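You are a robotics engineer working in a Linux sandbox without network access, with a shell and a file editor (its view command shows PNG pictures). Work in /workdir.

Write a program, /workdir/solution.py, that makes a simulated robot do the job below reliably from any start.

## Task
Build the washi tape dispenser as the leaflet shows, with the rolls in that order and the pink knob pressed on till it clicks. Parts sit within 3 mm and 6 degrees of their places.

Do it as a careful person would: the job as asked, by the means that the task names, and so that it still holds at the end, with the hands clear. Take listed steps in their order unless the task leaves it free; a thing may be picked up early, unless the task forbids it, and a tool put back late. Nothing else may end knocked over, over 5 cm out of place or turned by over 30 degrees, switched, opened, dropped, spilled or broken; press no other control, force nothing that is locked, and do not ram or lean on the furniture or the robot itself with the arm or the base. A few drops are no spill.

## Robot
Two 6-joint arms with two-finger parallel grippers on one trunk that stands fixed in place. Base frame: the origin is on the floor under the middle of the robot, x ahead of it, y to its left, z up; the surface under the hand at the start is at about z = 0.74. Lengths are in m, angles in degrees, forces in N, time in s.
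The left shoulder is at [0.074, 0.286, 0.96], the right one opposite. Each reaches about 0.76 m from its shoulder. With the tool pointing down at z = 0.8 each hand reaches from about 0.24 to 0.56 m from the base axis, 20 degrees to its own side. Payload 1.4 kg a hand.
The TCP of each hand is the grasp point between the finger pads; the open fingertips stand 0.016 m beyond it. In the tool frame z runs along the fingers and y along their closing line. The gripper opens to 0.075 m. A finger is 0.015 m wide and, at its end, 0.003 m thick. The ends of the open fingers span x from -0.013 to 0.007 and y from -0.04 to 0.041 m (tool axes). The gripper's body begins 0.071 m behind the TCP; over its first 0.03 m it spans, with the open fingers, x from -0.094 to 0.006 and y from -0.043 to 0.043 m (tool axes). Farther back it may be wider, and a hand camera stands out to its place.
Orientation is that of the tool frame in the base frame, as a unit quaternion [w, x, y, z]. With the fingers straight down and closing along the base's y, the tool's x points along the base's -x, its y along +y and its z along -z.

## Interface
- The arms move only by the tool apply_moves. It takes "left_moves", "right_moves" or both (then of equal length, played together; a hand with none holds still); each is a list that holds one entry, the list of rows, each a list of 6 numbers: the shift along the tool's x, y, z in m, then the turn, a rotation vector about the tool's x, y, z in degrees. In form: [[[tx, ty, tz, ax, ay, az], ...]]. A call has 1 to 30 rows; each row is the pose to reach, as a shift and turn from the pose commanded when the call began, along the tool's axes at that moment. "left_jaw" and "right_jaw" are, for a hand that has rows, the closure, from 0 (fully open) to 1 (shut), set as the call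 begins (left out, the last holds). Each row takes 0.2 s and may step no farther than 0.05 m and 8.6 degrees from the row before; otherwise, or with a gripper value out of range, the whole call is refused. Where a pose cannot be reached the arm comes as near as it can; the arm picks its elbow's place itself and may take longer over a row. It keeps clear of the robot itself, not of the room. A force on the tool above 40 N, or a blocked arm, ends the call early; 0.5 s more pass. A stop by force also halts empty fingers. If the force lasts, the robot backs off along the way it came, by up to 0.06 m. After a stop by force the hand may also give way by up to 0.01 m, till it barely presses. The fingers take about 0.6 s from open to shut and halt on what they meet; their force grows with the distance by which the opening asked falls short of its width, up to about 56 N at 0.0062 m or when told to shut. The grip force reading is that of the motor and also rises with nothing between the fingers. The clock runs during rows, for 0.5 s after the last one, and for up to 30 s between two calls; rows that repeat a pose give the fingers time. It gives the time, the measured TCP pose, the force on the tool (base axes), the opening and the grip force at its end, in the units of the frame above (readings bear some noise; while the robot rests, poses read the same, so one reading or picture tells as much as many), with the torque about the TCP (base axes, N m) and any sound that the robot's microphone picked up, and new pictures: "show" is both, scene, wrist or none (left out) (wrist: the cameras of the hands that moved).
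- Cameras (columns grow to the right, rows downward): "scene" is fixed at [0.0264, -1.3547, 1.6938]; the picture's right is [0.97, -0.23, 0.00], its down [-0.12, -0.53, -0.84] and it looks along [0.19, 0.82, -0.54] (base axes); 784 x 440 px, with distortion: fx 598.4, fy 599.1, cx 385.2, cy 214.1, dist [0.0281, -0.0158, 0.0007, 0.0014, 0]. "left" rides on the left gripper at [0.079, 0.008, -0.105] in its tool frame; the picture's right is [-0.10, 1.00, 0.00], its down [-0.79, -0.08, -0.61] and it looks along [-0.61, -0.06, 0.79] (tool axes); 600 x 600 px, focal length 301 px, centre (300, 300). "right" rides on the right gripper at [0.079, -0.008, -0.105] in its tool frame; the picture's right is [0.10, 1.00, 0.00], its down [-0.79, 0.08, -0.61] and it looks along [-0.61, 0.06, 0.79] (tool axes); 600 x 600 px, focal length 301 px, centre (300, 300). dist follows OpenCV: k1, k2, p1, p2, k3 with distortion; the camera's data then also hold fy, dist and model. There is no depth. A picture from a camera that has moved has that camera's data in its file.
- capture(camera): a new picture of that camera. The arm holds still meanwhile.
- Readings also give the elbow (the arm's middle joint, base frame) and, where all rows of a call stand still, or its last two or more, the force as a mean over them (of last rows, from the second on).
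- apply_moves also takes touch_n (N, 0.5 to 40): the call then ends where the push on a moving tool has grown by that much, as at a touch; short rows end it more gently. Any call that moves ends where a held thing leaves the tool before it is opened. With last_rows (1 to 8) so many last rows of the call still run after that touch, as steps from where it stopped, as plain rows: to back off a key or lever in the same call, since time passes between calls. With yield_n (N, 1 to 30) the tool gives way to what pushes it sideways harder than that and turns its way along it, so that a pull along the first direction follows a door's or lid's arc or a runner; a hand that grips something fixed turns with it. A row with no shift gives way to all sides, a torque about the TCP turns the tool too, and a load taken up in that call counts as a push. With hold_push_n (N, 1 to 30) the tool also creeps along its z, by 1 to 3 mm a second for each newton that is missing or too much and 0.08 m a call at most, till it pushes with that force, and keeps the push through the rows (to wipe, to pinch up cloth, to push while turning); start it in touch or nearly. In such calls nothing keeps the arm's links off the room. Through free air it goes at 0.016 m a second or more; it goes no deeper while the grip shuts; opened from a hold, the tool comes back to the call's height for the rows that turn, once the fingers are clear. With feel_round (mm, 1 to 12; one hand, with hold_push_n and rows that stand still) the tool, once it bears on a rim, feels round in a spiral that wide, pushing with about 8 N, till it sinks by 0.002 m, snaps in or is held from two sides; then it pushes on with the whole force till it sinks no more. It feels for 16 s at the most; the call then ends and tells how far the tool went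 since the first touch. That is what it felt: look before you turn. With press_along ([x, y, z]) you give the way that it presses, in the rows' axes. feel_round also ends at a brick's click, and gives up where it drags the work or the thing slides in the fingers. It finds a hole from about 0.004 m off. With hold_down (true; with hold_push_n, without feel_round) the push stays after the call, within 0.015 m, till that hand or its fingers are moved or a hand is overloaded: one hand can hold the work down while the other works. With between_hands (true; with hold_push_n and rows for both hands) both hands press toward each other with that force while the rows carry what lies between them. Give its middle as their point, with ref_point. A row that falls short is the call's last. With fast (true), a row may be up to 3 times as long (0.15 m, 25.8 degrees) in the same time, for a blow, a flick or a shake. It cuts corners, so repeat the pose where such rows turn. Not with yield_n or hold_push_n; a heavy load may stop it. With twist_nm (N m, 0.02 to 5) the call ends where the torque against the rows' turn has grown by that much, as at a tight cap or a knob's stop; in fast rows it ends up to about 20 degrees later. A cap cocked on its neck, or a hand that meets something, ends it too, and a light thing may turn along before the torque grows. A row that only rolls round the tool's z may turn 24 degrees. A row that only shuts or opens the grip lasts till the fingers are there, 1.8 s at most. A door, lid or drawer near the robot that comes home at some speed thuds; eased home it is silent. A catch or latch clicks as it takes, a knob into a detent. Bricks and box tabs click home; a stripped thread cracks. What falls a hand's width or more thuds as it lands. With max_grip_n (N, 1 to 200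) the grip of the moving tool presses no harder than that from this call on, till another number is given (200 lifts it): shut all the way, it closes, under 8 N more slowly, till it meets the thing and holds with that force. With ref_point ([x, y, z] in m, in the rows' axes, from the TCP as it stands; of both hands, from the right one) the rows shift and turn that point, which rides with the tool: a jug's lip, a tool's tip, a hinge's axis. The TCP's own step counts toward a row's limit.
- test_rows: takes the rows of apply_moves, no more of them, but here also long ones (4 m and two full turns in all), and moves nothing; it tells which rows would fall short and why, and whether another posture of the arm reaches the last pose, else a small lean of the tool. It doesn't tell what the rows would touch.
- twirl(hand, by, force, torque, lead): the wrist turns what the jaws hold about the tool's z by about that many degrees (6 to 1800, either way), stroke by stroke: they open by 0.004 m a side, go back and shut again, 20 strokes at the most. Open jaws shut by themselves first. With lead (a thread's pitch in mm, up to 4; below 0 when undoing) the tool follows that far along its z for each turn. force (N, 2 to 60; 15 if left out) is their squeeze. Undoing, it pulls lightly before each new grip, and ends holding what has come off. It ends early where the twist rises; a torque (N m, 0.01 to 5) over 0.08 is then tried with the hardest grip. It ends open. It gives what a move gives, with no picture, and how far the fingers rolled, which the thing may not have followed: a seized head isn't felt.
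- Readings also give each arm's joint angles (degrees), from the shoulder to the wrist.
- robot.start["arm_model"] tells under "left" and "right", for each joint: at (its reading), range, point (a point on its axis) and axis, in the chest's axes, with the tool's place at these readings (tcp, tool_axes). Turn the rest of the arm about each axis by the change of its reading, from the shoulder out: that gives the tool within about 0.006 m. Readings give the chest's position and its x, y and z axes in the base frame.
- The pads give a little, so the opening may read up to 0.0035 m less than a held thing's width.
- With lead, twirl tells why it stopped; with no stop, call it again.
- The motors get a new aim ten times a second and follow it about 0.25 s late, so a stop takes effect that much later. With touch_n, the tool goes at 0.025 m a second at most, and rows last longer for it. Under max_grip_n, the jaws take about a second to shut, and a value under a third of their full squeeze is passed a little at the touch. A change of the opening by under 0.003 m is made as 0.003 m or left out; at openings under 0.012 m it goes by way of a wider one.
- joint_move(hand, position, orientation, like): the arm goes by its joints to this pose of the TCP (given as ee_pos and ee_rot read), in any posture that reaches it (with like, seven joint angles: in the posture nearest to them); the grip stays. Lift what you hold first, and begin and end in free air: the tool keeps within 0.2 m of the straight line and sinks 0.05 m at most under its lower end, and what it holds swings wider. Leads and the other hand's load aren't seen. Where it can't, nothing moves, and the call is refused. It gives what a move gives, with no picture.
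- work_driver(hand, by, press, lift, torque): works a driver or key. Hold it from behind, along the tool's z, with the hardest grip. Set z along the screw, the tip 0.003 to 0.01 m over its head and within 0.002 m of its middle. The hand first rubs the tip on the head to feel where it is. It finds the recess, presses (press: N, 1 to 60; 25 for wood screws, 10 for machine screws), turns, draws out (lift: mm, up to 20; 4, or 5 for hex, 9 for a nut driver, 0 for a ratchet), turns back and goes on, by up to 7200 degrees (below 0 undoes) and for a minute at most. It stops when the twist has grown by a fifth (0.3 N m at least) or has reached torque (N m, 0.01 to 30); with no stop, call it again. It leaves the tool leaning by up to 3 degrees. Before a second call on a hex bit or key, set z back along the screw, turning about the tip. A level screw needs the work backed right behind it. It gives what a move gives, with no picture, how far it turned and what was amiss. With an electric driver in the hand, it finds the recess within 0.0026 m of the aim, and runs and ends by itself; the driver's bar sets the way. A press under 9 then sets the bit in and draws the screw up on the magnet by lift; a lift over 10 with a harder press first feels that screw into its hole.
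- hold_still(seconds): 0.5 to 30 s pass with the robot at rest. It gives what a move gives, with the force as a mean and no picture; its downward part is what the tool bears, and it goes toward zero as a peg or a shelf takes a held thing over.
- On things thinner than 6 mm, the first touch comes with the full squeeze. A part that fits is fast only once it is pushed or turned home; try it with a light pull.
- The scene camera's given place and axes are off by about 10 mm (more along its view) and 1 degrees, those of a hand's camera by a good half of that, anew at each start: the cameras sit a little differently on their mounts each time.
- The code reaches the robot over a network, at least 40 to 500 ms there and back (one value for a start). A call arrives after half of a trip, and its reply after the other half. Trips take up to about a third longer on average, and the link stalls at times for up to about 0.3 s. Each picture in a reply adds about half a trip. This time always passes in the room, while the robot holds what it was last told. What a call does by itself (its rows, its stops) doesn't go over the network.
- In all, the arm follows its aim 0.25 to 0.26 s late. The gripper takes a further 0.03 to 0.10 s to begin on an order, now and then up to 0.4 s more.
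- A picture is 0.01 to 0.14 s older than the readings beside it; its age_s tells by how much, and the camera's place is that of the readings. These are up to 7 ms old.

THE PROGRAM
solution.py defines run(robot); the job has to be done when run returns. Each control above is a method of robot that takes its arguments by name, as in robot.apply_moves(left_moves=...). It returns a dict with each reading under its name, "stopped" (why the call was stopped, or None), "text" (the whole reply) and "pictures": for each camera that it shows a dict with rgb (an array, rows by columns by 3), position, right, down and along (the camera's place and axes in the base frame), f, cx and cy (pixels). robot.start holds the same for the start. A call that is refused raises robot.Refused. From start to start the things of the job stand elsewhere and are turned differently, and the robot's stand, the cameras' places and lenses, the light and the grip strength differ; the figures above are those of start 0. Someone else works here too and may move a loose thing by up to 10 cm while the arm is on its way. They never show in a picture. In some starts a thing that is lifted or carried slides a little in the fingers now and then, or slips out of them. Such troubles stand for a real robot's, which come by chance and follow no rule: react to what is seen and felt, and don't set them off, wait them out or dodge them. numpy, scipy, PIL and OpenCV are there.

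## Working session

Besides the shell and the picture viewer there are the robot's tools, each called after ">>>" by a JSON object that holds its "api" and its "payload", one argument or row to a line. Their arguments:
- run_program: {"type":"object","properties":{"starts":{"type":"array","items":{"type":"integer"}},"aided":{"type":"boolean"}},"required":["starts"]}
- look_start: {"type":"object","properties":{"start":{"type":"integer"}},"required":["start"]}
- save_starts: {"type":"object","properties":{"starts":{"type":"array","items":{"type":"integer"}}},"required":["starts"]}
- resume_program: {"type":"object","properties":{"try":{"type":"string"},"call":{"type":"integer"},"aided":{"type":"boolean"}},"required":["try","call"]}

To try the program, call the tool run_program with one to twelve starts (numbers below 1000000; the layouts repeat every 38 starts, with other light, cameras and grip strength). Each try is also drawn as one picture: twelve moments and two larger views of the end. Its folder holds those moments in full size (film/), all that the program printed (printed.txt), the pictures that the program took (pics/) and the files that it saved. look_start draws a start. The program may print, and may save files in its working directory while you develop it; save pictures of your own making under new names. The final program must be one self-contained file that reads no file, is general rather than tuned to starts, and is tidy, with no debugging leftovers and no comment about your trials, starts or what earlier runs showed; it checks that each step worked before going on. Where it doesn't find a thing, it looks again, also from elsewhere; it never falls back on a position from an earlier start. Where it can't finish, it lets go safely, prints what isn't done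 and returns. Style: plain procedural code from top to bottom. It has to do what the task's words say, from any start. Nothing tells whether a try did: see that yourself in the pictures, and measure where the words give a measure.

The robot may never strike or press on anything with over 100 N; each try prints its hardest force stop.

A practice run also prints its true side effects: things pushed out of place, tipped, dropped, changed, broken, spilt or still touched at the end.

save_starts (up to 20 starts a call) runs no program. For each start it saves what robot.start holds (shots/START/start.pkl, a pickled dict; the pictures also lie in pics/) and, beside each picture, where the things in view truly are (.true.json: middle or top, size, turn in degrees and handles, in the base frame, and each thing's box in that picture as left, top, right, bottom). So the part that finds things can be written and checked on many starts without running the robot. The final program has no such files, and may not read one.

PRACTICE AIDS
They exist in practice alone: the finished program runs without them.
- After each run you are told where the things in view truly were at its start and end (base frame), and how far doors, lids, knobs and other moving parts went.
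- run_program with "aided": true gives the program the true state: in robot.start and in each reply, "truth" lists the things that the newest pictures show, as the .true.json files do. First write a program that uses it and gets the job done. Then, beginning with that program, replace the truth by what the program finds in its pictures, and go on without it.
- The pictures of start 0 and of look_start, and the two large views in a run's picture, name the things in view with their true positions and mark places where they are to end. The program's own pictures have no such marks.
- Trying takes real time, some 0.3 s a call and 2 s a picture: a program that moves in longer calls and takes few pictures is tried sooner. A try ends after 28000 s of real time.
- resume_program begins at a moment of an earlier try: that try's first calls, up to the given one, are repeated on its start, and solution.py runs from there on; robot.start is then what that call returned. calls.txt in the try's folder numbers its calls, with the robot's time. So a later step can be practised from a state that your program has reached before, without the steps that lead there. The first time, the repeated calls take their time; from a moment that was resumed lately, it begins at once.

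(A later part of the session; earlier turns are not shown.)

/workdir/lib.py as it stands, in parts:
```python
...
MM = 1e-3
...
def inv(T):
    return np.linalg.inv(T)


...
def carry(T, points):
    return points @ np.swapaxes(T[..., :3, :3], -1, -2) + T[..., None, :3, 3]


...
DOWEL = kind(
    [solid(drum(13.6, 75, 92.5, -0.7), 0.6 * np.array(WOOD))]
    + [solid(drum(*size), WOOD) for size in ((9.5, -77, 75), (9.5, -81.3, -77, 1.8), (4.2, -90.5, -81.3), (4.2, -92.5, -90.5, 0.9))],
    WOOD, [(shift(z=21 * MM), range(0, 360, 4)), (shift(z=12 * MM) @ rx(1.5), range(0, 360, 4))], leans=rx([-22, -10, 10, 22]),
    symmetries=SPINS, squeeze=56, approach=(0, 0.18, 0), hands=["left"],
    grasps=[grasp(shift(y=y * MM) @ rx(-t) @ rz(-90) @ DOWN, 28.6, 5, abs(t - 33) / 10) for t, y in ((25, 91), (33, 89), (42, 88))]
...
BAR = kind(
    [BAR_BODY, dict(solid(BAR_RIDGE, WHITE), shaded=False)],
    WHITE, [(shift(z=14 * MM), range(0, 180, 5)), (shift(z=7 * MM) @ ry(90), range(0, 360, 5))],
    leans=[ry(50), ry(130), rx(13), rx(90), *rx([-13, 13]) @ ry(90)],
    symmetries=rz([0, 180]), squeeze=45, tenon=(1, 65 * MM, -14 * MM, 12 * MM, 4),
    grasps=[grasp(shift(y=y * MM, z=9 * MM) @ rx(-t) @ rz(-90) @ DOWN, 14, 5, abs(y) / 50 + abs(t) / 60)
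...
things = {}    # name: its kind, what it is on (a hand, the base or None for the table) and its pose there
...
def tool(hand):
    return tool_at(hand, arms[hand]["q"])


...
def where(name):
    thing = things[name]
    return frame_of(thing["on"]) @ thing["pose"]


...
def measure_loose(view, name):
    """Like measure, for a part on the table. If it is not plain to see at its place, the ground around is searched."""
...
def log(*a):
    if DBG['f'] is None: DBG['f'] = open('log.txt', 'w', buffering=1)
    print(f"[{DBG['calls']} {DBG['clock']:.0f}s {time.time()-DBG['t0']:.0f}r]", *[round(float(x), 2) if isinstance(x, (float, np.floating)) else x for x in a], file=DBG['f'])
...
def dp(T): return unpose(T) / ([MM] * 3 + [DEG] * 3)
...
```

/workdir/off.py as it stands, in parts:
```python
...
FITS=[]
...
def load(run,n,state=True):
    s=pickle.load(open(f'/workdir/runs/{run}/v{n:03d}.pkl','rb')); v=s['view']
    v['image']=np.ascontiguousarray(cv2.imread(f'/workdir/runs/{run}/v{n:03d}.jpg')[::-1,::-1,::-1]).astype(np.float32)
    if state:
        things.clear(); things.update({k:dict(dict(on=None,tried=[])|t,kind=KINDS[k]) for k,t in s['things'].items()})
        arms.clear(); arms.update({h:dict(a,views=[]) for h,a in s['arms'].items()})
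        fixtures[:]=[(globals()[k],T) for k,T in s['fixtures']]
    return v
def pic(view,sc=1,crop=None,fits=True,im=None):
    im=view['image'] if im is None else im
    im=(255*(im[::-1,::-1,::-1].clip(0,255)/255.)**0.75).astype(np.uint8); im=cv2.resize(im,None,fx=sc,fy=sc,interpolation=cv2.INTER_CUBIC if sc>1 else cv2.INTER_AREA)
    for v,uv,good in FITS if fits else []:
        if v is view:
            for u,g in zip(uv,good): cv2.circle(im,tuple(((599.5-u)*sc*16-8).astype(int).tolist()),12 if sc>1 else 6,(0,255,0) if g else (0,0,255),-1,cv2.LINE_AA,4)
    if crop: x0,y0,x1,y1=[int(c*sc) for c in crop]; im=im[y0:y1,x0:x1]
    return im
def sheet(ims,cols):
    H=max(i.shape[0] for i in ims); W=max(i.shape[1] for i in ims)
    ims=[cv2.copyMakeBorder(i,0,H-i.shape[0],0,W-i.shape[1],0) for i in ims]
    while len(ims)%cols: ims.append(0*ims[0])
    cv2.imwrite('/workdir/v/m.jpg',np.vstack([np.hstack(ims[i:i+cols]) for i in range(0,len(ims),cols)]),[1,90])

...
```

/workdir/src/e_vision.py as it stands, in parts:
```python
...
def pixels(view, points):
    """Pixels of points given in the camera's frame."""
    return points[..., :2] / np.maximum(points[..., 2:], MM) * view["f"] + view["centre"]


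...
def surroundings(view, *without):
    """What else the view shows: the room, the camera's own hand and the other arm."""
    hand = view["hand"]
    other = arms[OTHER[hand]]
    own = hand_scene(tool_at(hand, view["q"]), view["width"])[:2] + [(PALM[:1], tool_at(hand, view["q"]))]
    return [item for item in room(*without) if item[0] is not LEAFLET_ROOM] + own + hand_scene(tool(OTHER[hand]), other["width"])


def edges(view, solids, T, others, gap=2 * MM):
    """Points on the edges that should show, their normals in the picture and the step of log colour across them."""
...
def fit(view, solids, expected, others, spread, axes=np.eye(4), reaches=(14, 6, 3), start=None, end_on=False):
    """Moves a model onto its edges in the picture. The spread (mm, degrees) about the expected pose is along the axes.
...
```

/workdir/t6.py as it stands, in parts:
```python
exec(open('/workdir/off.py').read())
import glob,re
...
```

```bash
cd /workdir && cat lg.sh; for s in 311 323 290 359; do echo == $s; grep "FAILED\|GAVE\|plan bar\|set down\|down bar" runs/054_start$s/log.txt | cut -c1-130 | uniq -f3 | head -24; done
```

```text
#!/bin/bash
for r in "$@"; do for d in /workdir/runs/${r}_*; do echo "== $(basename $d) $(grep ' down ' $d/log.txt | grep -v 'set down' | awk '{printf "%s ", substr($5,1,3)}')pecks $(grep -c peck $d/log.txt) dowel $(grep -c 'dowel at' $d/log.txt)"; grep "FAILED\|GAVE\|TEXT" $d/log.txt | grep -v "heard: snap'\]\|left the tool" | sed 's/ [0-9]*s [0-9]*r//' | cut -c1-110 | head -${N:-8};  cat $d/printed.txt | tail -5; done; done
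== 311
[93 210s 275r] set down [ 0.4   0.64  3.37  0.15 -0.25 -0.4 ]
[125 276s 355r] set down [-1.89 -0.27  1.   -0.13  0.26  0.03]
[156 346s 472r] set down [ 0.77  0.72  3.43  0.   -0.25 -0.06]
[183 405s 568r] FAILED the green slipped out of the fingers
[221 486s 676r] set down [-0.89  0.26  1.75 -0.36  0.06  0.35]
[243 532s 747r] FAILED the purple is not where it was
[264 576s 802r] set down [-1.67  0.82  0.36 -0.24  0.23  0.05]
[360 754s 1149r] plan bar right 41 0.74 6.93 [415.   210.   811.     0.   127.28 127.28]
[375 791s 1189r] set down [-4.28  9.19 15.33  1.31 -0.27  1.08]
[375 791s 1189r] FAILED something lies where the bar was to be set down
[378 793s 1193r] FAILED there is no room to set the bar down
[438 793s 1255r] GAVE UP there is no room to set the bar down
[440 793s 1257r] FAILED there is no room to set the bar down
== 323
[99 245s 307r] set down [-0.26 -0.21  0.29 -0.02  0.01 -0.29]
[135 328s 411r] set down [ 0.66 -0.26  2.28 -0.05 -0.11  0.14]
[140 338s 420r] FAILED the orange is not where it was
[161 388s 481r] set down [-1.07  0.55  0.71  0.31  0.53  0.04]
[191 456s 602r] set down [-1.64  0.87  0.06  0.13  0.29 -0.08]
[222 535s 712r] set down [ 0.22  0.63  3.67  0.26 -0.45 -0.03]
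[255 606s 819r] set down [-2.36  0.02 -0.12  0.32  0.33  0.03]
[286 684s 940r] set down [ 0.98 -0.31  2.75 -0.33 -0.28 -0.03]
[383 876s 1296r] plan bar right 64 2.98 8.16 [ 295.   -195.    811.     41.77  100.84  100.84]
[390 895s 1316r] FAILED the fingers do not get round the bar
[393 899s 1322r] plan bar right 44 1.32 7.0 [ 295.   -195.    811.     41.77  100.84  100.84]
[408 928s 1361r] set down [ 0.02 -0.62  0.01  0.11  0.28 -0.25]
[410 932s 1366r] plan bar left 28 0.6 2.16 None
[416 951s 1384r] FAILED out of reach
[418 951s 1387r] plan bar left 21 1.31 2.62 None
[419 956s 1388r] FAILED out of reach
[421 956s 1392r] plan bar left 21 2.01 2.62 None
[422 960s 1394r] FAILED out of reach
[424 960s 1397r] plan bar left 28 2.48 2.16 None
[425 965s 1398r] FAILED out of reach
[427 965s 1402r] plan bar left 21 2.71 2.62 None
[428 970s 1403r] FAILED out of reach
[430 970s 1406r] plan bar left 28 3.18 2.16 None
[431 974s 1408r] FAILED out of reach
== 290
[108 262s 341r] FAILED the left cheek does not go in
[117 275s 359r] set down [-0.09  0.6  -0.52  0.18 -0.07  0.15]
[167 374s 495r] set down [-1.37  0.4  -0.61 -0.11 -0.01  0.16]
[192 435s 596r] FAILED the orange is not where it was
[214 491s 666r] set down [ 0.12  0.62  3.39  0.3  -0.41  0.02]
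[223 510s 687r] FAILED the orange slipped out of the fingers
[266 612s 825r] set down [-0.8   0.   -0.35 -0.07  0.21  0.11]
[299 697s 956r] set down [ 0.21 -1.    2.7  -0.2  -0.39  0.12]
[331 768s 1061r] set down [ 0.47  0.86 -0.83  0.26  0.02 -0.03]
[365 842s 1169r] set down [ 0.22 -0.43  3.62 -0.34 -0.03  0.11]
[379 878s 1211r] set down [-0.37 -0.02 -0.07  0.08 -0.11 -0.33]
[406 936s 1286r] FAILED the dowel has moved
[515 1112s 1634r] FAILED the dowel does not go through the right cheek
[527 1149s 1680r] set down [ 1.77 -1.29  1.72 -0.34 -0.14  0.19]
[618 1372s 2126r] plan bar left 19 0.21 1.3 None
[632 1403s 2173r] down bar 0.0 [ 0.09 -0.03  1.7 ] [-0.8  1.2  0.8]
== 359
[96 201s 280r] set down [-0.73  0.11 -0.34  0.05  0.02  0.1 ]
[127 266s 357r] set down [ 0.41 -0.14  1.3  -0.17  0.03  0.26]
[159 331s 437r] set down [-0.55  0.4  -1.5   0.16  0.37 -0.05]
[194 404s 561r] set down [-0.95 -0.86  2.73 -0.6   0.28  0.01]
[228 475s 665r] set down [-0.4  -0.44 -1.76  0.02 -0.19  0.11]
[259 543s 766r] set down [ 2.94 -1.31  1.34 -0.32 -0.38  0.31]
[323 652s 957r] FAILED the knob is not where it was
[370 739s 1122r] plan bar left 59 1.98 9.82 [ 385.    300.    811.     41.77 -100.84 -100.84]
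[386 773s 1163r] set down [-1.8   1.09 -1.36  0.19  0.35  0.24]
[388 776s 1169r] plan bar left 1 0.51 3.6 None
[397 801s 1200r] FAILED the bar slipped out of the fingers
[406 819s 1221r] plan bar left 51 0.99 8.21 [ 385.    300.    811.     41.77 -100.84 -100.84]
[420 849s 1260r] set down [ 0.49  0.63  1.34  0.28 -0.43  0.26]
[422 852s 1265r] plan bar left 16 0.3 4.35 [325. 300. 760.   0.   0. 150.]
[433 885s 1303r] set down [ 0.28 -0.68  0.08  0.01 -0.09  0.14]
[435 887s 1307r] plan bar left 19 0.09 1.08 None
[448 914s 1347r] down bar 0.0 [0.85 0.38 4.11] [-1.2  1.2  2.3]
[456 928s 1371r] down bar 0.0 [0.81 0.48 4.09] [-0.7  1.7  2.3]
```

```bash
cd /workdir && awk '/plan bar/{f=1} f' runs/054_start311/log.txt | cut -c1-150 | head -22; awk '$1>=370 && $1<=378' runs/054_start311/moves.txt | cut -c1-220; echo; awk '/plan bar/{f=1} f' runs/054_start323/log.txt | grep -v "measure\|VIEW" | cut -c1-250 | sed -n '12,60p'
```

```text
[360 754s 1149r] plan bar right 41 0.74 6.93 [415.   210.   811.     0.   127.28 127.28]
[364 768s 1162r] VIEW 96 right
[364 768s 1163r] measure bar 0.96 1.0 1.0 [ 5.23 -5.09 -0.21] [-2.94  1.91 -1.22]
[364 768s 1163r] ridge 0.79 0.3
[365 770s 1164r] at grasp [ 0.19  0.78  0.63 -0.09  0.14 -0.51]
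[366 772s 1167r] width 32.2 33.5
[370 782s 1177r] still moving [ 0.02  0.22 -0.49  0.56 -0.1  -0.28]
[371 783s 1179r] VIEW 97 right
[371 783s 1179r] grip bar 0.35 [ 0.04  1.01  0.76  0.68  0.13 -0.1 ]
[371 783s 1179r] grip wide bar 0.56 [ -0.99   2.32 -14.71   0.33   5.06   0.24]
[374 787s 1185r] VIEW 98 right
[374 787s 1185r] grip bar 0.34 [-0.02  0.69  0.36  0.42  0.72 -0.46]
[374 787s 1185r] grip wide bar 0.67 [ -0.88   2.21 -15.92   0.34   5.6   -0.03]
[375 791s 1189r] set down [-4.28  9.19 15.33  1.31 -0.27  1.08]
[375 791s 1189r] FAILED something lies where the bar was to be set down
[378 793s 1193r] FAILED there is no room to set the bar down
[380 793s 1195r] FAILED there is no room to set the bar down
[382 793s 1197r] FAILED there is no room to set the bar down
[384 793s 1199r] FAILED there is no room to set the bar down
[386 793s 1201r] FAILED there is no room to set the bar down
[388 793s 1203r] FAILED there is no room to set the bar down
[390 793s 1205r] FAILED there is no room to set the bar down
370 right 71.27 63.96 52.04 27.34 -56.81 -51.36 0.2 0.49 -0.91 -0.24 -0.77 -0.46 -0.3 -1.6 -1.7 -0.02 0.04 0.0 372.26 211.19 839.51 32.2 43.3
371 right 71.28 63.98 51.99 27.36 -56.82 -51.36 0.19 0.47 -0.86 -0.25 -0.76 -0.46 -0.2 -0.8 -1.3 0.01 -0.01 0.02 372.3 211.27 839.51 32.2 43.5
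372 right 70.22 62.29 62.85 -1.16 -64.92 -34.43 -0.19 -0.43 -0.41 0.31 -0.42 -0.06 0.7 -0.6 -0.3 0.03 0.01 -0.02 402.93 211.91 854.8 32.2 43.3
373 right 70.15 66.01 63.03 -4.61 -65.09 -35.02 -0.15 0.04 -0.57 -0.15 -0.41 0.09 0.1 1.5 -0.9 -0.04 0.04 0.02 403.44 211.01 822.89 32.0 42.6
374 right 70.17 66.19 62.81 -4.52 -65.26 -34.92 -0.17 -0.13 -0.35 -0.24 -0.24 -0.01 -0.3 -0.9 -0.4 -0.01 0.0 0.0 403.7 210.81 822.52 32.0 42.9
375 right 69.94 68.56 65.58 -24.7 -66.29 -22.62 -0.79 1.95 0.67 -0.97 -0.73 0.26 -2.7 -1.2 4.2 -0.1 0.78 0.01 415.04 219.89 825.09 32.0 42.4
377 right 69.95 63.72 66.95 -21.83 -66.12 -22.3 -0.02 -0.22 -0.51 0.6 -0.17 -0.29 1.1 1.5 -0.4 -0.01 0.02 -0.02 414.78 219.77 860.11 32.0 42.7

[407 927s 1358r] grip wide bar 0.85 [-0.03 -0.01  0.04  0.12 -0.02 -0.07]
[408 928s 1361r] set down [ 0.02 -0.62  0.01  0.11  0.28 -0.25]
[410 932s 1366r] plan bar left 28 0.6 2.16 None
[416 951s 1384r] FAILED out of reach
[418 951s 1387r] plan bar left 21 1.31 2.62 None
[419 956s 1388r] FAILED out of reach
[421 956s 1392r] plan bar left 21 2.01 2.62 None
[422 960s 1394r] FAILED out of reach
[424 960s 1397r] plan bar left 28 2.48 2.16 None
[425 965s 1398r] FAILED out of reach
[427 965s 1402r] plan bar left 21 2.71 2.62 None
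[428 970s 1403r] FAILED out of reach
[430 970s 1406r] plan bar left 28 3.18 2.16 None
[431 974s 1408r] FAILED out of reach
[433 974s 1411r] plan bar left 1 3.43 2.56 None
[434 979s 1413r] FAILED out of reach
[436 979s 1416r] plan bar left 21 3.41 2.62 None
[437 984s 1419r] FAILED out of reach
[439 984s 1422r] plan bar left 28 3.88 2.16 None
[440 988s 1425r] FAILED out of reach
[442 988s 1428r] plan bar left 1 4.13 2.56 None
[443 993s 1430r] FAILED out of reach
[445 993s 1433r] plan bar left 16 1.09 5.64 [ 475.   -165.    811.     41.77 -100.84 -100.84]
[446 998s 1435r] FAILED out of reach
[448 998s 1439r] plan bar left 21 4.11 2.62 None
[449 1003s 1441r] FAILED out of reach
[451 1003s 1445r] plan bar left 22 1.66 5.07 [ 385. -195.  760.    0.    0.   60.]
[452 1008s 1447r] FAILED out of reach
[454 1008s 1451r] plan bar left 28 4.58 2.16 None
[455 1014s 1454r] FAILED out of reach
[457 1014s 1458r] plan bar left 14 1.21 5.72 [ 340. -225.  760.    0.    0.   60.]
[460 1023s 1463r] still moving [-0.14 -0.42  0.67 -0.46  0.09  0.13]
[462 1027s 1468r] at grasp [ 0.25  0.22 -0.07 -0.15  0.05  0.07]
[463 1029s 1471r] width 13.1 14.0
[469 1044s 1489r] grip bar 0.34 [ 0.18 -0.5  -0.67  0.09 -0.74  0.03]
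[469 1044s 1489r] grip wide bar 0.64 [ 1.37 -0.08  0.42  0.01 -0.09 -0.25]
[470 1046s 1492r] set down [ 0.36 -2.39  4.31 -0.56 -0.32 -0.14]
[472 1049s 1495r] plan bar right 20 0.12 1.54 None
[478 1066s 1508r] at grasp [ 0.44 -1.16  0.33  0.2   0.24 -0.01]
[479 1069s 1510r] width 12.8 14.0
[482 1077s 1521r] grip bar 0.52 [ 0.17 -0.15  2.64  1.1  -0.41 -0.59]
[482 1077s 1521r] grip wide bar 0.8 [ 0.77 -1.89  0.07 -1.41  2.51  0.88]
[485 1082s 1526r] base 0.75 [ 0.82  1.19  0.61 -0.07 -0.06 -0.27]
[485 1082s 1526r] base wide 0.75 [ 0.82  1.2   0.61 -0.07 -0.07 -0.27]
[485 1082s 1526r] grip bar 0.49 [-0.03 -0.1  -0.19 -0.06 -0.74  0.17]
[485 1082s 1526r] grip wide bar 0.53 [ 1.42 -0.1  -0.77 -0.08 -1.29  0.21]
[487 1088s 1535r] base 0.62 [-0.04 -0.98 -0.85 -0.28 -0.21 -0.07]
[487 1088s 1535r] base wide 0.62 [-0.03 -0.99 -0.84 -0.28 -0.22 -0.08]
[487 1088s 1535r] down bar 0.0 [ 0.53  6.59 13.32] [-2.2 -2.4  3.3]
```

```bash
cd /workdir && grep "VIEW\|measure bar" runs/054_start323/log.txt | awk -F'[][ ]' '$2>=405 && $2<=424' | cut -c1-120; python3 - <<'E'
exec(open('/workdir/off.py').read())
import subprocess
ims=[]
for run,ns in (('054_start311',(97,98)),):
    for n in ns:
        v=load(run,n); T=where('bar')
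        for U in (T,):
            p,_,_=edges(v,BAR['solids'],U,surroundings(v,'bar')); FITS.append((v,pixels(v,carry(inv(v['camera'])@U,p)),np.ones(len(p),bool)))
        ims.append(pic(v,1.3,(100,150,500,600)))
v=load('054_start311',96); ims.append(pic(v,1.3,(100,150,500,600)))
sheet(ims,3)
E
```

```text
[407 927s 1358r] VIEW 103 right
[416 951s 1384r] VIEW 104 left
[416 951s 1384r] measure bar 0.87 1.0 1.0 [-0.29  0.28 -0.44] [ 5.2  -4.37  1.12]
```

View /workdir/v/m.jpg

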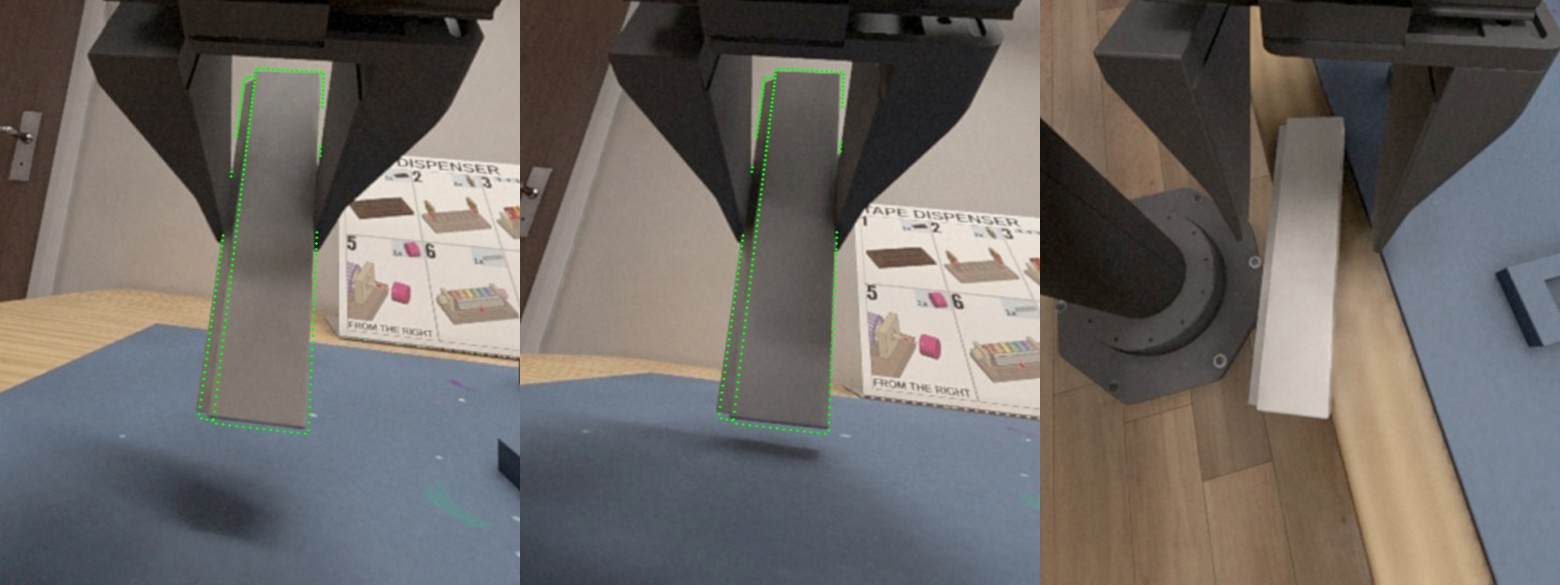

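```bash
cd /workdir && python3 - <<'E'
exec(open('/workdir/off.py').read())
ims=[]
for n in (97,98):
    for sp,re in (((1.5, 0.7, 1.5, 1, 3, 1),(4,3)),((6, 0.7, 6, 1, 12, 1),(22, 16, 10, 5, 3))):
        v=load('054_start311',n); T=where('bar'); FITS.clear()
        U,s=fit(v,BAR['solids'],T,surroundings(v,'bar'),sp,tool('right'),re)
        print(s,dp(inv(tool('right'))@U@inv(things['bar']['pose'])))
        ims.append(pic(v,2,(220,180,400,520)))
sheet(ims,4)
print(dp(things['bar']['pose']), dp(tool('right')))
E
```

```text
0.3096446700507614 [-0.4   0.99  1.13  0.47 -0.03 -0.24]
0.5426829268292683 [ -1.08   2.37 -14.42   0.34   5.36   0.2 ]
0.34517766497461927 [ 0.05  0.7   0.43  0.41  0.61 -0.47]
0.572289156626506 [  2.     2.21 -15.46   0.29   5.58  -0.05]
[ -0.76  -2.7   11.44 -61.4  -80.34 -80.34] [403.7  210.81 822.52  -0.08 105.35  -0.49]
```

View /workdir/v/m.jpg

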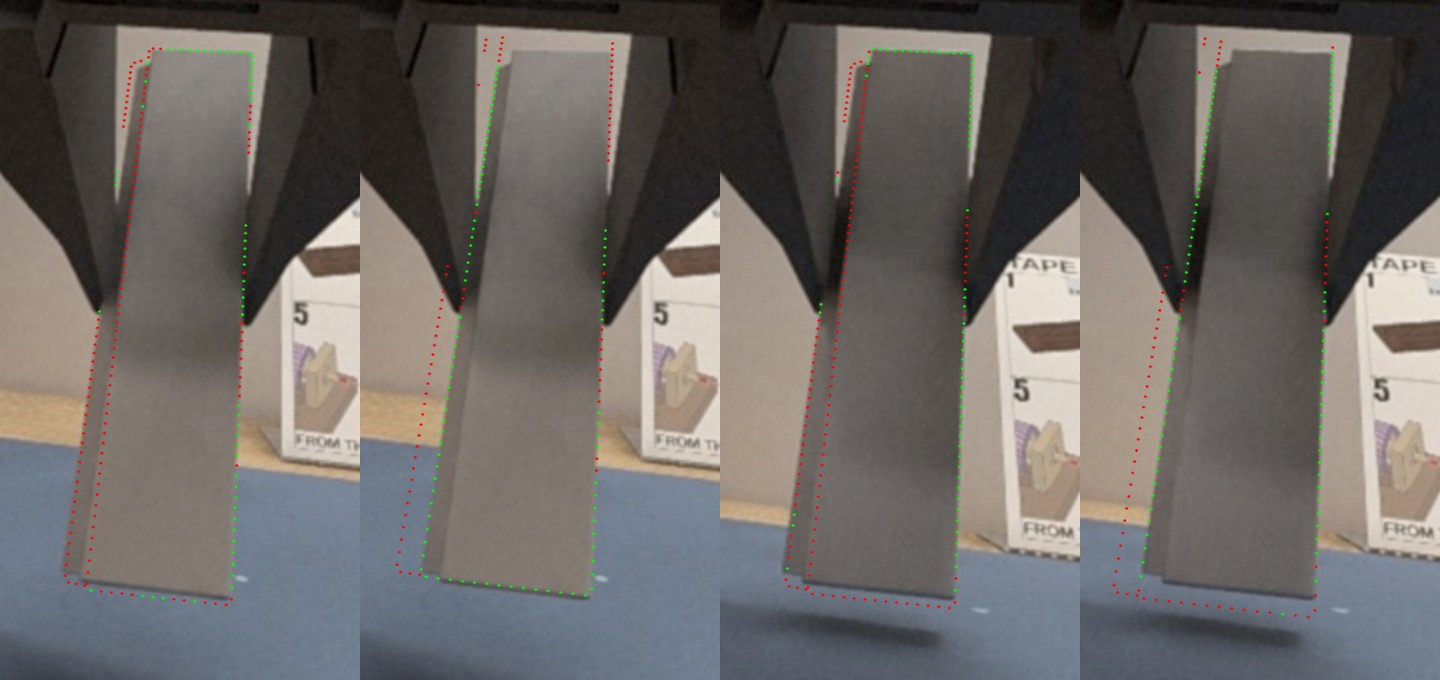

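```bash
cd /workdir && python3 - <<'E'
import glob,re,numpy as np
for f in sorted(glob.glob('runs/049_*/log.txt')+glob.glob('runs/05*/log.txt')):
    prev=None;n=None
    for l in open(f):
        m=re.search(r'VIEW (\d+)',l)
        if m: n=m.group(1)
        m=re.search(r'\] grip (wide )?(.*?) ([\d.]+) \[(.*)\]',l)
        if not m: continue
        s=float(m.group(3)); x=np.array(m.group(4).split(),float)
        if not m.group(1): prev=s; continue
        if s>prev+0.08 and s>0.55 and np.linalg.norm(x[:3])>4.5: print(f.split('/')[1][:3]+f.split('/')[1][9:],n,m.group(2)[:7],prev,s,x.round(0).astype(int)[[0,1,2,4]].tolist(),end=' | ')
E
```

```text
049190 28 left ch 0.5 0.91 [2, 0, 5, -1] | 049190 50 orange 0.71 0.88 [0, 1, 5, 1] | 049212 61 blue 0.77 0.94 [3, 0, 5, -1] | 049217 101 bar 0.58 0.67 [1, 1, -5, 2] | 049218 47 orange 0.86 0.99 [-4, 0, 5, 0] | 049218 61 green 0.64 0.73 [3, 0, -5, 0] | 049219 54 green 0.65 0.78 [2, -1, -4, 0] | 049224 44 orange 0.66 0.9 [-5, 0, 3, 0] | 049224 62 green 0.56 0.8 [-3, 0, -4, 0] | 051214 76 purple 0.79 0.93 [-4, 0, -3, 2] | 051221 41 orange 0.88 1.0 [9, 0, 0, -9] | 051221 67 blue 0.84 0.96 [2, 0, -5, 0] | 051224 40 orange 0.81 0.9 [-5, 0, 2, 3] | 051224 47 yellow 0.59 0.83 [5, 0, -1, 0] | 051224 60 blue 0.13 0.86 [3, 0, 4, 2] | 051224 66 blue 0.75 0.93 [-4, -1, 3, 0] | 051224 73 purple 0.63 0.83 [-5, 0, 1, 1] | 051231 46 orange 0.46 0.88 [-7, 0, 4, 1] | 051231 61 green 0.53 0.83 [9, 2, -7, -11] | 051231 75 purple 0.46 0.74 [-6, 0, 0, 3] | 051248 40 orange 0.79 0.96 [-4, 0, 5, 1] | 051251 37 red 0.85 0.97 [5, 0, -3, -1] | 051257 19 bar 0.28 0.63 [-2, 1, -8, 7] | 051257 54 green 0.79 0.96 [5, 0, 2, -8] | 051258 72 green 0.82 0.92 [-5, -1, 0, 8] | 051258 86 purple 0.66 0.79 [-5, -1, 0, 4] | 052267 32 red 0.71 1.0 [-4, 0, 0, 0] | 052268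 44 orange 0.86 0.95 [-4, 0, 4, 0] | 052270 68 purple 0.6 0.82 [-5, 0, 1, 3] | 052271 83 dowel 0.64 0.77 [-4, -1, 4, 0] | 052273 93 bar 0.35 0.56 [-1, 1, -9, 10] | 052274 41 orange 0.61 0.85 [-6, 0, 2, 9] | 052274 55 green 0.65 0.86 [-4, 0, 1, 0] | 052275 67 purple 0.4 0.57 [-3, 0, 6, -10] | 052275 69 purple 0.49 0.88 [-5, 0, 1, 0] | 052276 71 purple 0.61 0.85 [-5, 0, -2, 2] | 052278 43 orange 0.05 0.96 [8, -1, 6, 28] | 052279 56 green 0.55 0.76 [8, 0, 2, -6] | 052279 71 purple 0.53 0.7 [4, 0, 3, -6] | 052297 25 bar 0.6 0.86 [4, 0, 7, 2] | 053271 86 purple 0.59 0.75 [2, 0, -4, 1] | 053280 32 red 0.63 1.0 [-3, 0, -4, 0] | 053280 39 orange 0.64 0.92 [4, 0, -5, 0] | 053281 45 orange 0.75 0.85 [3, -2, -9, 1] | 053281 58 green 0.58 0.85 [1, 0, 5, 0] | 053281 88 purple 0.8 0.99 [-4, 0, 2, 0] | 053282 44 orange 0.79 0.96 [-6, 0, 0, 4] | 053283 34 red 0.51 0.73 [-2, 0, 6, 4] | 053285 48 yellow 0.61 0.83 [4, -2, -7, -2] | 053285 50 yellow 0.65 0.94 [-3, 1, 7, 1] | 053285 51 yellow 0.63 0.82 [4, -1, -2, -5] | 053285 99 bar 0.61 0.95 [1, 1, -5, 2] | 053288 53 yellow 0.86 0.97 [4, -1, -2, 0] | 053288 74 purple 0.65 0.81 [-5, 0, 1, 1] | 053288 75 purple 0.5 0.62 [-7, 0, 4, 5] | 054283 45 orange 0.67 0.99 [2, 0, 5, 1] | 054283 101 bar 0.53 0.91 [-5, 0, 6, -7] | 054290 72 orange 0.7 1.0 [-6, 0, 2, 0] | 054291 76 purple 0.66 0.81 [-6, 0, -2, 6] | 054292 51 yellow 0.67 1.0 [-4, 0, -3, 0] | 054293 76 purple 0.6 0.79 [-3, 0, -5, -1] | 054311 40 orange 0.48 0.91 [-8, 0, 3, 0] | 054311 74 purple 0.66 0.88 [1, 0, -6, 0] | 054311 97 bar 0.35 0.56 [-1, 2, -15, 5] | 054311 98 bar 0.34 0.67 [-1, 2, -16, 6] | 054321 55 green 0.27 0.57 [1, 1, -6, 2] | 054321 64 blue 0.5 0.88 [-5, 0, 2, 0] | 054321 72 purple 0.56 0.65 [-6, 0, 1, 9] | 054323 66 green 0.58 0.82 [-5, 0, -2, 3] | 054359 47 yellow 0.78 0.93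 [1, 0, 6, 0] | 054359 54 green 0.59 0.92 [-8, 0, 3, 6] | 054359 92 bar 0.48 0.96 [-5, -1, 3, 1] | 
```

```bash
cd /workdir && awk -F'[][ ]' '$2>=406 && $2<=620' runs/054_start290/log.txt | grep "dowel at\|peg\|FAILED\|grip dowel\|plan\|seated\|dowel before\|VIEW.*right" | cut -c1-150 | sed 's/ [0-9]*s [0-9]*r//' | head -90
```

```text
[406] FAILED the dowel has moved
[409] plan dowel left 1 1.15 3.1 None
[420] grip dowel 0.49 [ 0.26 -1.6   0.13 -0.49 -1.04 -0.75]
[422] grip dowel 0.43 [ 0.25 -0.98  0.12 -0.48 -1.   -0.74]
[424] grip dowel 0.41 [ 0.24 -0.74  0.08 -0.43 -1.03 -0.66]
[428] dowel before [ -0.55 161.49   0.14   0.13   0.01  -0.12]
[430] dowel at 0.14 [ -3.27 141.56   0.2    0.28  -0.02   0.39] [ 0.8  0.2 -0.8]
[432] dowel at 0.11 [ -0.61 112.22  -1.06   0.49  -0.27   0.19] [ 0.6  0.4 -0.9]
[434] dowel at 0.08 [ 0.06 81.84 -2.59  0.13 -0.06  0.  ] [ 1.6  0.6 -0.1]
[436] dowel at 0.05 [-0.15 53.72 -0.1   1.04 -0.08  0.44] [ 1.   0.4 -1.1]
[439] dowel at 0.05 [ 0.12 52.6  -3.44 -0.16  0.14  0.07] [1.3 0.  1.1]
[441] dowel at 0.03 [ 0.28 29.82 -1.13  1.13  0.34  0.12] [ 0.8 -0.4 -1.3]
[444] dowel at 0.03 [ 0.12 31.1   0.59  1.   -0.11  0.42] [ 0.7  0.5 -0.3]
[447] dowel at 0.03 [-0.46 27.21 -0.85  0.27  0.31 -0.11] [-0.2 -0.4  0.1]
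[449] dowel at 0.01 [ 0.01 16.53 -2.41  0.22 -0.22 -0.1 ] [0.5 0.4 0.3]
[452] dowel at 0 [ 0.66  1.16 -1.36  0.34 -0.04  0.1 ] [1.4 0.2 0.1]
[453] VIEW 123 right
[453] peg 1.08 [0.79 0.75 0.04]
[456] dowel at 0 [ 0.02  0.67 -1.16  0.25 -0.08  0.53] [1.3 0.7 0. ]
[457] VIEW 125 right
[457] peg 1.06 [ 0.49 -2.23 -0.7 ]
[460] dowel at 0 [-0.65 -0.77 -1.61  0.48 -0.24 -0.08] [ 0.9 -0.1  0.6]
[461] VIEW 127 right
[461] peg 1.08 [ 0.5  -2.64 -0.83]
[464] dowel at 0 [-0.42 -0.48 -1.13  0.56 -0.2  -0.19] [ 0.9 -0.2  0. ]
[465] VIEW 129 right
[465] peg 1.11 [ 0.62 -2.43 -0.59]
[468] dowel at 0 [ 0.35 -0.14 -2.76  1.14 -0.07  0.74] [-0.8  1.3  1.1]
[469] VIEW 131 right
[469] peg 1.11 [ 0.56 -2.71 -0.53]
[472] dowel at 0 [ 0.1  -3.04 -0.61  0.01 -0.03  0.23] [0.4 0.8 0.7]
[473] VIEW 133 right
[473] peg 1.04 [ 0.59 -2.9  -0.78]
[476] dowel at 0 [ 0.71 -1.72 -0.79  0.23 -0.27  0.98] [-0.7  0.9  1.2]
[477] VIEW 135 right
[477] peg 1.08 [ 0.55 -2.67 -0.64]
[480] dowel at 0 [-0.33 -2.14 -1.04  0.44 -0.14  0.04] [0.7 0.7 0.9]
[481] VIEW 137 right
[481] peg 1.04 [ 0.89 -2.67 -1.05]
[484] dowel at 0 [ 0.83 -2.58 -2.76  1.32 -0.02  1.05] [-0.1  1.2  0.8]
[485] VIEW 139 right
[485] peg 1.07 [ 0.77 -2.69 -0.52]
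[488] dowel at 0 [ 0.11 -3.36 -0.38 -0.64 -0.04  0.11] [-0.7  0.3  0.8]
[489] VIEW 141 right
[489] peg 1.19 [ 1.59 -2.71 -0.83]
[492] dowel at 0 [-0.01 -2.65 -0.96  0.97 -0.2  -0.62] [ 2.7  1.2 -1.7]
[493] VIEW 143 right
[493] peg 1.11 [ 1.67 -2.51 -0.87]
[496] dowel at 0 [ 1.89 -1.85 -0.92 -0.02 -0.23  1.49] [-0.5  0.7  1.2]
[497] VIEW 145 right
[497] peg 1.06 [ 1.48 -2.7  -0.72]
[500] dowel at 0 [ 1.6  -2.42 -2.17  0.6  -0.12  1.65] [-0.4  0.6  1.3]
[501] VIEW 147 right
[501] peg 1.08 [ 0.87 -2.97 -0.45]
[504] dowel at 0 [ 1.76 -2.88 -0.32 -0.54  0.1   0.83] [ 0.9  0.3 -0.4]
[505] VIEW 149 right
[505] peg 1.07 [ 1.06 -2.54 -0.09]
[508] dowel at 0 [ 0.43 -4.07 -2.38  1.56 -0.25 -0.27] [ 0.3  0.  -0.5]
[509] VIEW 151 right
[509] peg 1.07 [ 1.69 -1.85 -0.68]
[512] dowel at 0 [-0.4  -4.02 -1.    0.07 -0.26 -0.49] [0.1 0.1 0.8]
[513] VIEW 153 right
[513] peg 1.05 [ 1.07 -2.7  -0.29]
[515] FAILED the dowel does not go through the right cheek
[526] grip dowel 0.31 [ 0.4  -0.86  0.22 -0.01 -1.47 -0.01]
[533] VIEW 156 right
[535] VIEW 157 right
[537] VIEW 158 right
[537] plan dowel left 1 2.17 3.13 None
[547] grip dowel 0.83 [-0.14  0.55 -0.1   0.21  0.34  0.32]
[550] grip dowel 0.62 [ 0.04 -0.15  0.06  0.02 -0.12  0.03]
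[552] grip dowel 0.64 [ 0.    0.02  0.02 -0.01 -0.1  -0.02]
[556] dowel before [  1.25 164.46  -2.31   0.36  -0.4   -0.32]
[558] dowel at 0.14 [  1.77 164.39  -6.65   3.22  -0.31  -0.5 ] [0.5 3.  0.5]
[561] dowel before [ -0.45 162.35  -0.07   0.25   0.23  -0.31]
[563] dowel at 0.14 [  2.   145.05   1.27   1.37  -1.03   0.2 ] [ 0.3  0.4 -0.5]
[565] dowel at 0.11 [  1.02 112.5    0.62   1.33  -1.04   0.04] [ 0.   0.2 -1.1]
[567] dowel at 0.08 [ 0.05 83.53  0.85  0.76 -0.76  0.26] [ 0.1 -0.9 -1.2]
[570] dowel at 0.08 [-0.41 80.84  1.32  0.37 -0.32  0.57] [0.1 0.2 0.3]
[572] dowel at 0.05 [-0.85 48.17 -0.12  0.02 -0.2   0.4 ] [0.2 0.5 0.1]
[574] dowel at 0.03 [-0.73 27.17  0.41  0.39  0.93 -0.47] [ 0.6  0.4 -1.2]
[576] dowel at 0.01 [-0.15 14.71 -1.05  0.02  0.26  0.08] [-0.5  1.1  0.6]
[578] dowel at 0 [ 0.16  1.09 -0.81  0.13  0.09  0.17] [-0.3  1.3  1.2]
[579] VIEW 171 right
[579] peg 2.83 [ 0.26 -1.03 -0.15]
[581] plan knob right 7 0.38 2.85 None
[585] VIEW 172 right
[592] VIEW 173 right
[605] VIEW 175 right
[605] peg 2.43 [-0.17 -0.31 -0.1 ]
```

```bash
cd /workdir && python3 - <<'E'
exec(open('/workdir/off.py').read())
ims=[]
for n in (123,125,133,141,153,171):
    v=load('054_start290',n); c=599-pixels(v,carry(inv(v['camera'])@where('right cheek'),np.zeros((1,3))))[0]
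    x0,y0=np.clip(c-70,0,460).astype(int); ims.append(pic(v,3,(x0,y0,x0+140,y0+140)))
for n in (106,124,170):
    v=load('054_start290',n); ims.append(pic(v,1.4,(150,230,450,530)))
sheet(ims,3)
E
```

```text
(no output)
```

View /workdir/v/m.jpg

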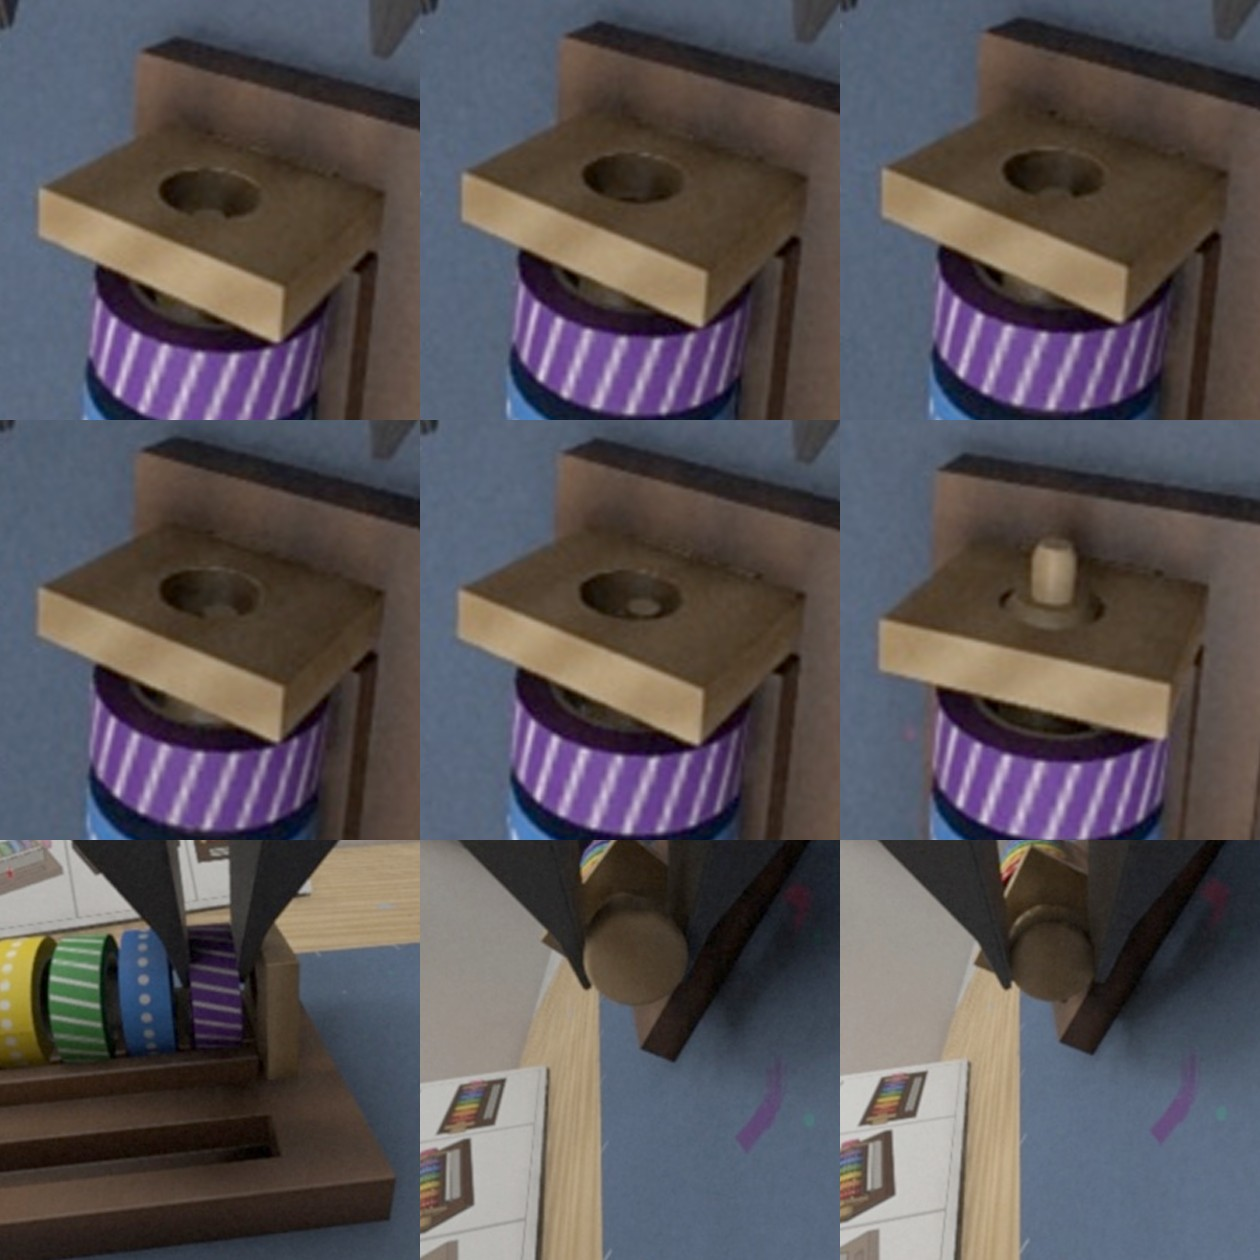

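```bash
cd /workdir && awk -F'[][ ]' '$2>=396 && $2<=421' runs/054_start290/log.txt | cut -c1-150 | sed 's/ [0-9]*s [0-9]*r//' | head -30; grep -H "has moved" runs/0[45]*/log.txt | cut -c6-100
```

```text
[396] VIEW 105 left
[396] base 0.84 [ 0.22  0.23 -0.32 -0.07 -0.19  0.03]
[396] grip purple 0.67 [-0.04 -0.02  0.    0.01  0.   -0.03]
[396] grip wide purple 0.68 [-3.57  0.01 -0.89  0.    6.52 -0.15]
[398] VIEW 106 left
[398] base 0.79 [-0.14 -0.54 -0.15  0.08 -0.28  0.04]
[398] down purple 0.0 [ 0.03 -0.4  -0.29] [0.8 0.4 2.8]
[398] measure purple 0.49 1.0 0.34 [-0.07  0.    0.37] [-0.21 -0.31 -0.17]
[398] measure purple 0.49 1.0 0.41 [-0.65 -0.   -0.03] [-0.2  -0.14  0.08]
[401] VIEW 107 left
[401] base 0.83 [-0.13 -0.03  0.75 -0.16  0.19 -0.12]
[401] measure purple 0.76 1.0 0.49 [ 1.98  0.03 -1.05] [-0.46  0.05 -0.54]
[401] seated purple 0.76 [-0.46  0.05 -0.53  1.97  0.02 -1.08]
[401] STATE 401
[401] plan dowel left 1 0.27 3.1 None
[404] VIEW 108 left
[404] measure dowel 0.53 1.0 0.98 [-5.01 -0.07 -0.39] [-1.52 -0.23  5.52]
[404] measure dowel 0.61 1.0 1.0 [-3.07 -0.04 -0.24] [-0.02 -0.07  2.47]
[406] VIEW 109 left
[406] measure dowel 0.53 1.0 0.99 [0.59 0.01 0.07] [-0.08  0.03  0.61]
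[406] measure dowel 0.64 1.0 1.0 [ 2.59  0.01 -0.2 ] [-0.1  -0.05 -1.12]
[406] FAILED the dowel has moved
[409] plan dowel left 1 1.15 3.1 None
[412] VIEW 110 left
[412] measure dowel 0.6 1.0 1.0 [-0.55 -0.01 -0.13] [ 0.06  0.01 -1.16]
[412] measure dowel 0.57 1.0 1.0 [ 1.35  0.   -0.36] [-1.9  -0.02 -2.03]
[415] at grasp [-0.05 -1.22  0.13  0.22  0.04 -0.22]
[416] width 27.3 28.6
[420] VIEW 111 left
[420] grip dowel 0.49 [ 0.26 -1.6   0.13 -0.49 -1.04 -0.75]
051_start221/log.txt:[367 756s 783r] FAILED the bar has moved
053_start274/log.txt:[133 318s 334r] FAILED the orange has moved
054_start290/log.txt:[406 936s 1286r] FAILED the dowel has moved
```

```bash
cd /workdir && cat > t_dpre.py <<'E'
exec(open('/workdir/off.py').read())
import glob,re
cases=[]
for f in sorted(glob.glob('runs/05[1-4]*/log.txt')):
    run=f.split('/')[1]; L=open(f).read().split('\n')
    for i,l in enumerate(L):
        if 'plan dowel' in l:
            m=next((re.search(r'VIEW (\d+)',x) for x in L[i+1:i+4] if 'VIEW' in x),None)
            if m: cases.append((run,int(m.group(1))))
            break
ims=[]
for run,n in cases:
    v=load(run,n); FITS.clear()
    if things['dowel']['pose'] is None: continue
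    T0=where('dowel')
    T,s=measure_loose(v,'dowel')
    head=carry(T,np.array([[0,.085,0]]))[0]-carry(T0,np.array([[0,.085,0]]))[0]
    d=dp(inv(T0)@T)
    print(run[:3]+run[9:],n,round(s,2),(head/MM).round(1),d[[3,5]].round(1), (T0[2,3]/MM).round(1),end=' | ')
    if s<0.8 or abs(d[3])>2.5:
        FITS[:]=FITS[:1]
        p,_,_=edges(v,DOWEL['solids'],T0,surroundings(v,'dowel')); 
        c=599-pixels(v,carry(inv(v['camera'])@T0,np.array([[0,.06,0]])))[0]; x0,y0=np.clip(c-[60,90],0,400).astype(int)
        im=pic(v,2.2,(x0,y0,x0+120,y0+180)).copy(); cv2.putText(im,f'{run[:3]}_{run[9:]} {s:.2f}',(3,14),0,0.5,(0,255,255),1); ims.append(im)
sheet(ims[:18],6)
E
python3 t_dpre.py
```

```text
051214 80 0.79 [ 1.7 -0.  -0.6] [-0.3  0.1] 766.9 | 051221 77 0.83 [ 1.1 -0.  -0.5] [-0.4 -0.3] 766.9 | 051224 79 0.82 [ 1.5 -0.   1.5] [0.5 0.2] 766.4 | 051231 80 0.8 [2. 0. 0.] [ 0.  -0.4] 767.1 | 051243 75 0.8 [0.3 0.1 0.1] [ 0.1 -0.1] 766.8 | 051248 75 0.8 [ 1.2 -0.   0.3] [ 0.1 -0.1] 766.9 | 051251 79 0.86 [3.6 0.  1.3] [0.2 0. ] 767.4 | 051252 88 0.76 [2.  0.  1.1] [-0. -0.] 767.1 | 051257 74 0.83 [ 1.8 -0.1  2.5] [1.5 1. ] 767.0 | 051258 90 0.75 [ 1.2 -0.  -1.3] [-0.6 -0.1] 766.9 | 051260 81 0.8 [ 1.2 -0.   0.4] [-0.1 -0.1] 766.6 | 051265 75 0.79 [ 0.7 -0.   0.9] [ 0.3 -0.1] 766.9 | 052267 71 0.81 [ 1.7 -0.   1.1] [ 0.2 -0.1] 767.2 | 052268 82 0.77 [ 1.4 -0.  -0.6] [-0.5 -0.4] 766.5 | 052270 72 0.8 [2.3 0.  1.4] [ 0.2 -0.1] 766.6 | 052271 81 0.87 [ 0.6 -0.  -0.2] [-0.2  0.4] 766.8 | 052273 76 0.85 [ 1.3 -0.  -1.3] [-0.5 -0.4] 767.0 | 052274 76 0.74 [1.8 0.  0.2] [-0.3  0.1] 767.1 | 052275 73 0.82 [ 0.7 -0.   0.4] [0.1 0.2] 767.0 | 052276 75 0.84 [ 2.1 -0.   0.1] [-0.   0.2] 767.2 | 052277 78 0.81 [ 0.5 -0.  -0.9] [-0.3 -0.4] 766.9 | 052278 81 0.95 [ 1.6 -0.   0.2] [0.2 0.1] 766.9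 | 052279 75 0.9 [ 0.6 -0.   1. ] [ 0.1 -0.1] 767.1 | 052297 95 0.84 [ 2.1  0.  -0.6] [-0.2 -0.2] 766.8 | 053251 78 0.82 [ 2.  -0.   1.6] [0.4 0.5] 767.2 | 053271 90 0.83 [ 1.6 -0.1 -0.7] [-0.4  0.2] 767.0 | 053274 74 0.69 [-0.1 -0.1  5. ] [ 0.4 -0.3] 758.2 | 053280 78 0.82 [2.9 0.  1.7] [0.5 0.4] 767.2 | 053281 94 0.74 [ 1.6 -0.  -0.4] [-0.1  0.1] 767.0 | 053282 80 0.79 [ 1.9 -0.   0.7] [ 0.  -0.1] 767.0 | 053283 77 0.83 [ 2.  -0.1 -0.7] [0.  0.3] 766.9 | 053284 75 0.83 [ 0.7 -0.   0.3] [-0.2  0.1] 767.1 | 053285 82 0.75 [ 0.7 -0.   0.1] [0.1 0.3] 766.8 | 053286 84 0.86 [ 1.2 -0.   0.2] [ 0.2 -0. ] 766.9 | 053287 73 0.82 [ 2.1 -0.1  1.2] [ 0.1 -0.1] 766.9 | 053288 78 0.85 [ 0.8 -0.   0.7] [ 0.2 -0.2] 766.9 | 054283 82 0.79 [ 1.7 -0.1  0.6] [0.4 0.3] 766.7 | 054285 72 0.78 [ 1.  -0.  -0.1] [0.  0.2] 766.8 | 054290 108 0.59 [-1.  -0.3 -1.9] [-5.  -0.3] 758.0 | 054291 80 0.78 [2.7 0.1 0.1] [-0.1 -0.1] 767.0 | 054292 77 0.7 [ -0.5 -18.1   1.3] [-2.7 -0.4] 757.9 | 054293 80 0.82 [0.9 0.  0.3] [-0.  -0.1] 767.0 | 054311 81 0.77 [ 2.2 -0.   0.7] [-0.1 -0.2] 766.8 | 054321 75 0.83 [ 2.5 -0.1  1. ] [0.4 0.1] 766.6 | 054323 84 0.8 [ 1.1 -0.  -0.7] [-0.2  0.3] 767.0 | 054359 72 0.85 [ 1.5 -0.1  1.2] [0.5 0.3] 766.5 | 054361 78 0.81 [ 2.3  0.  -1.6] [-0.3  0.1] 767.4 | 
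```

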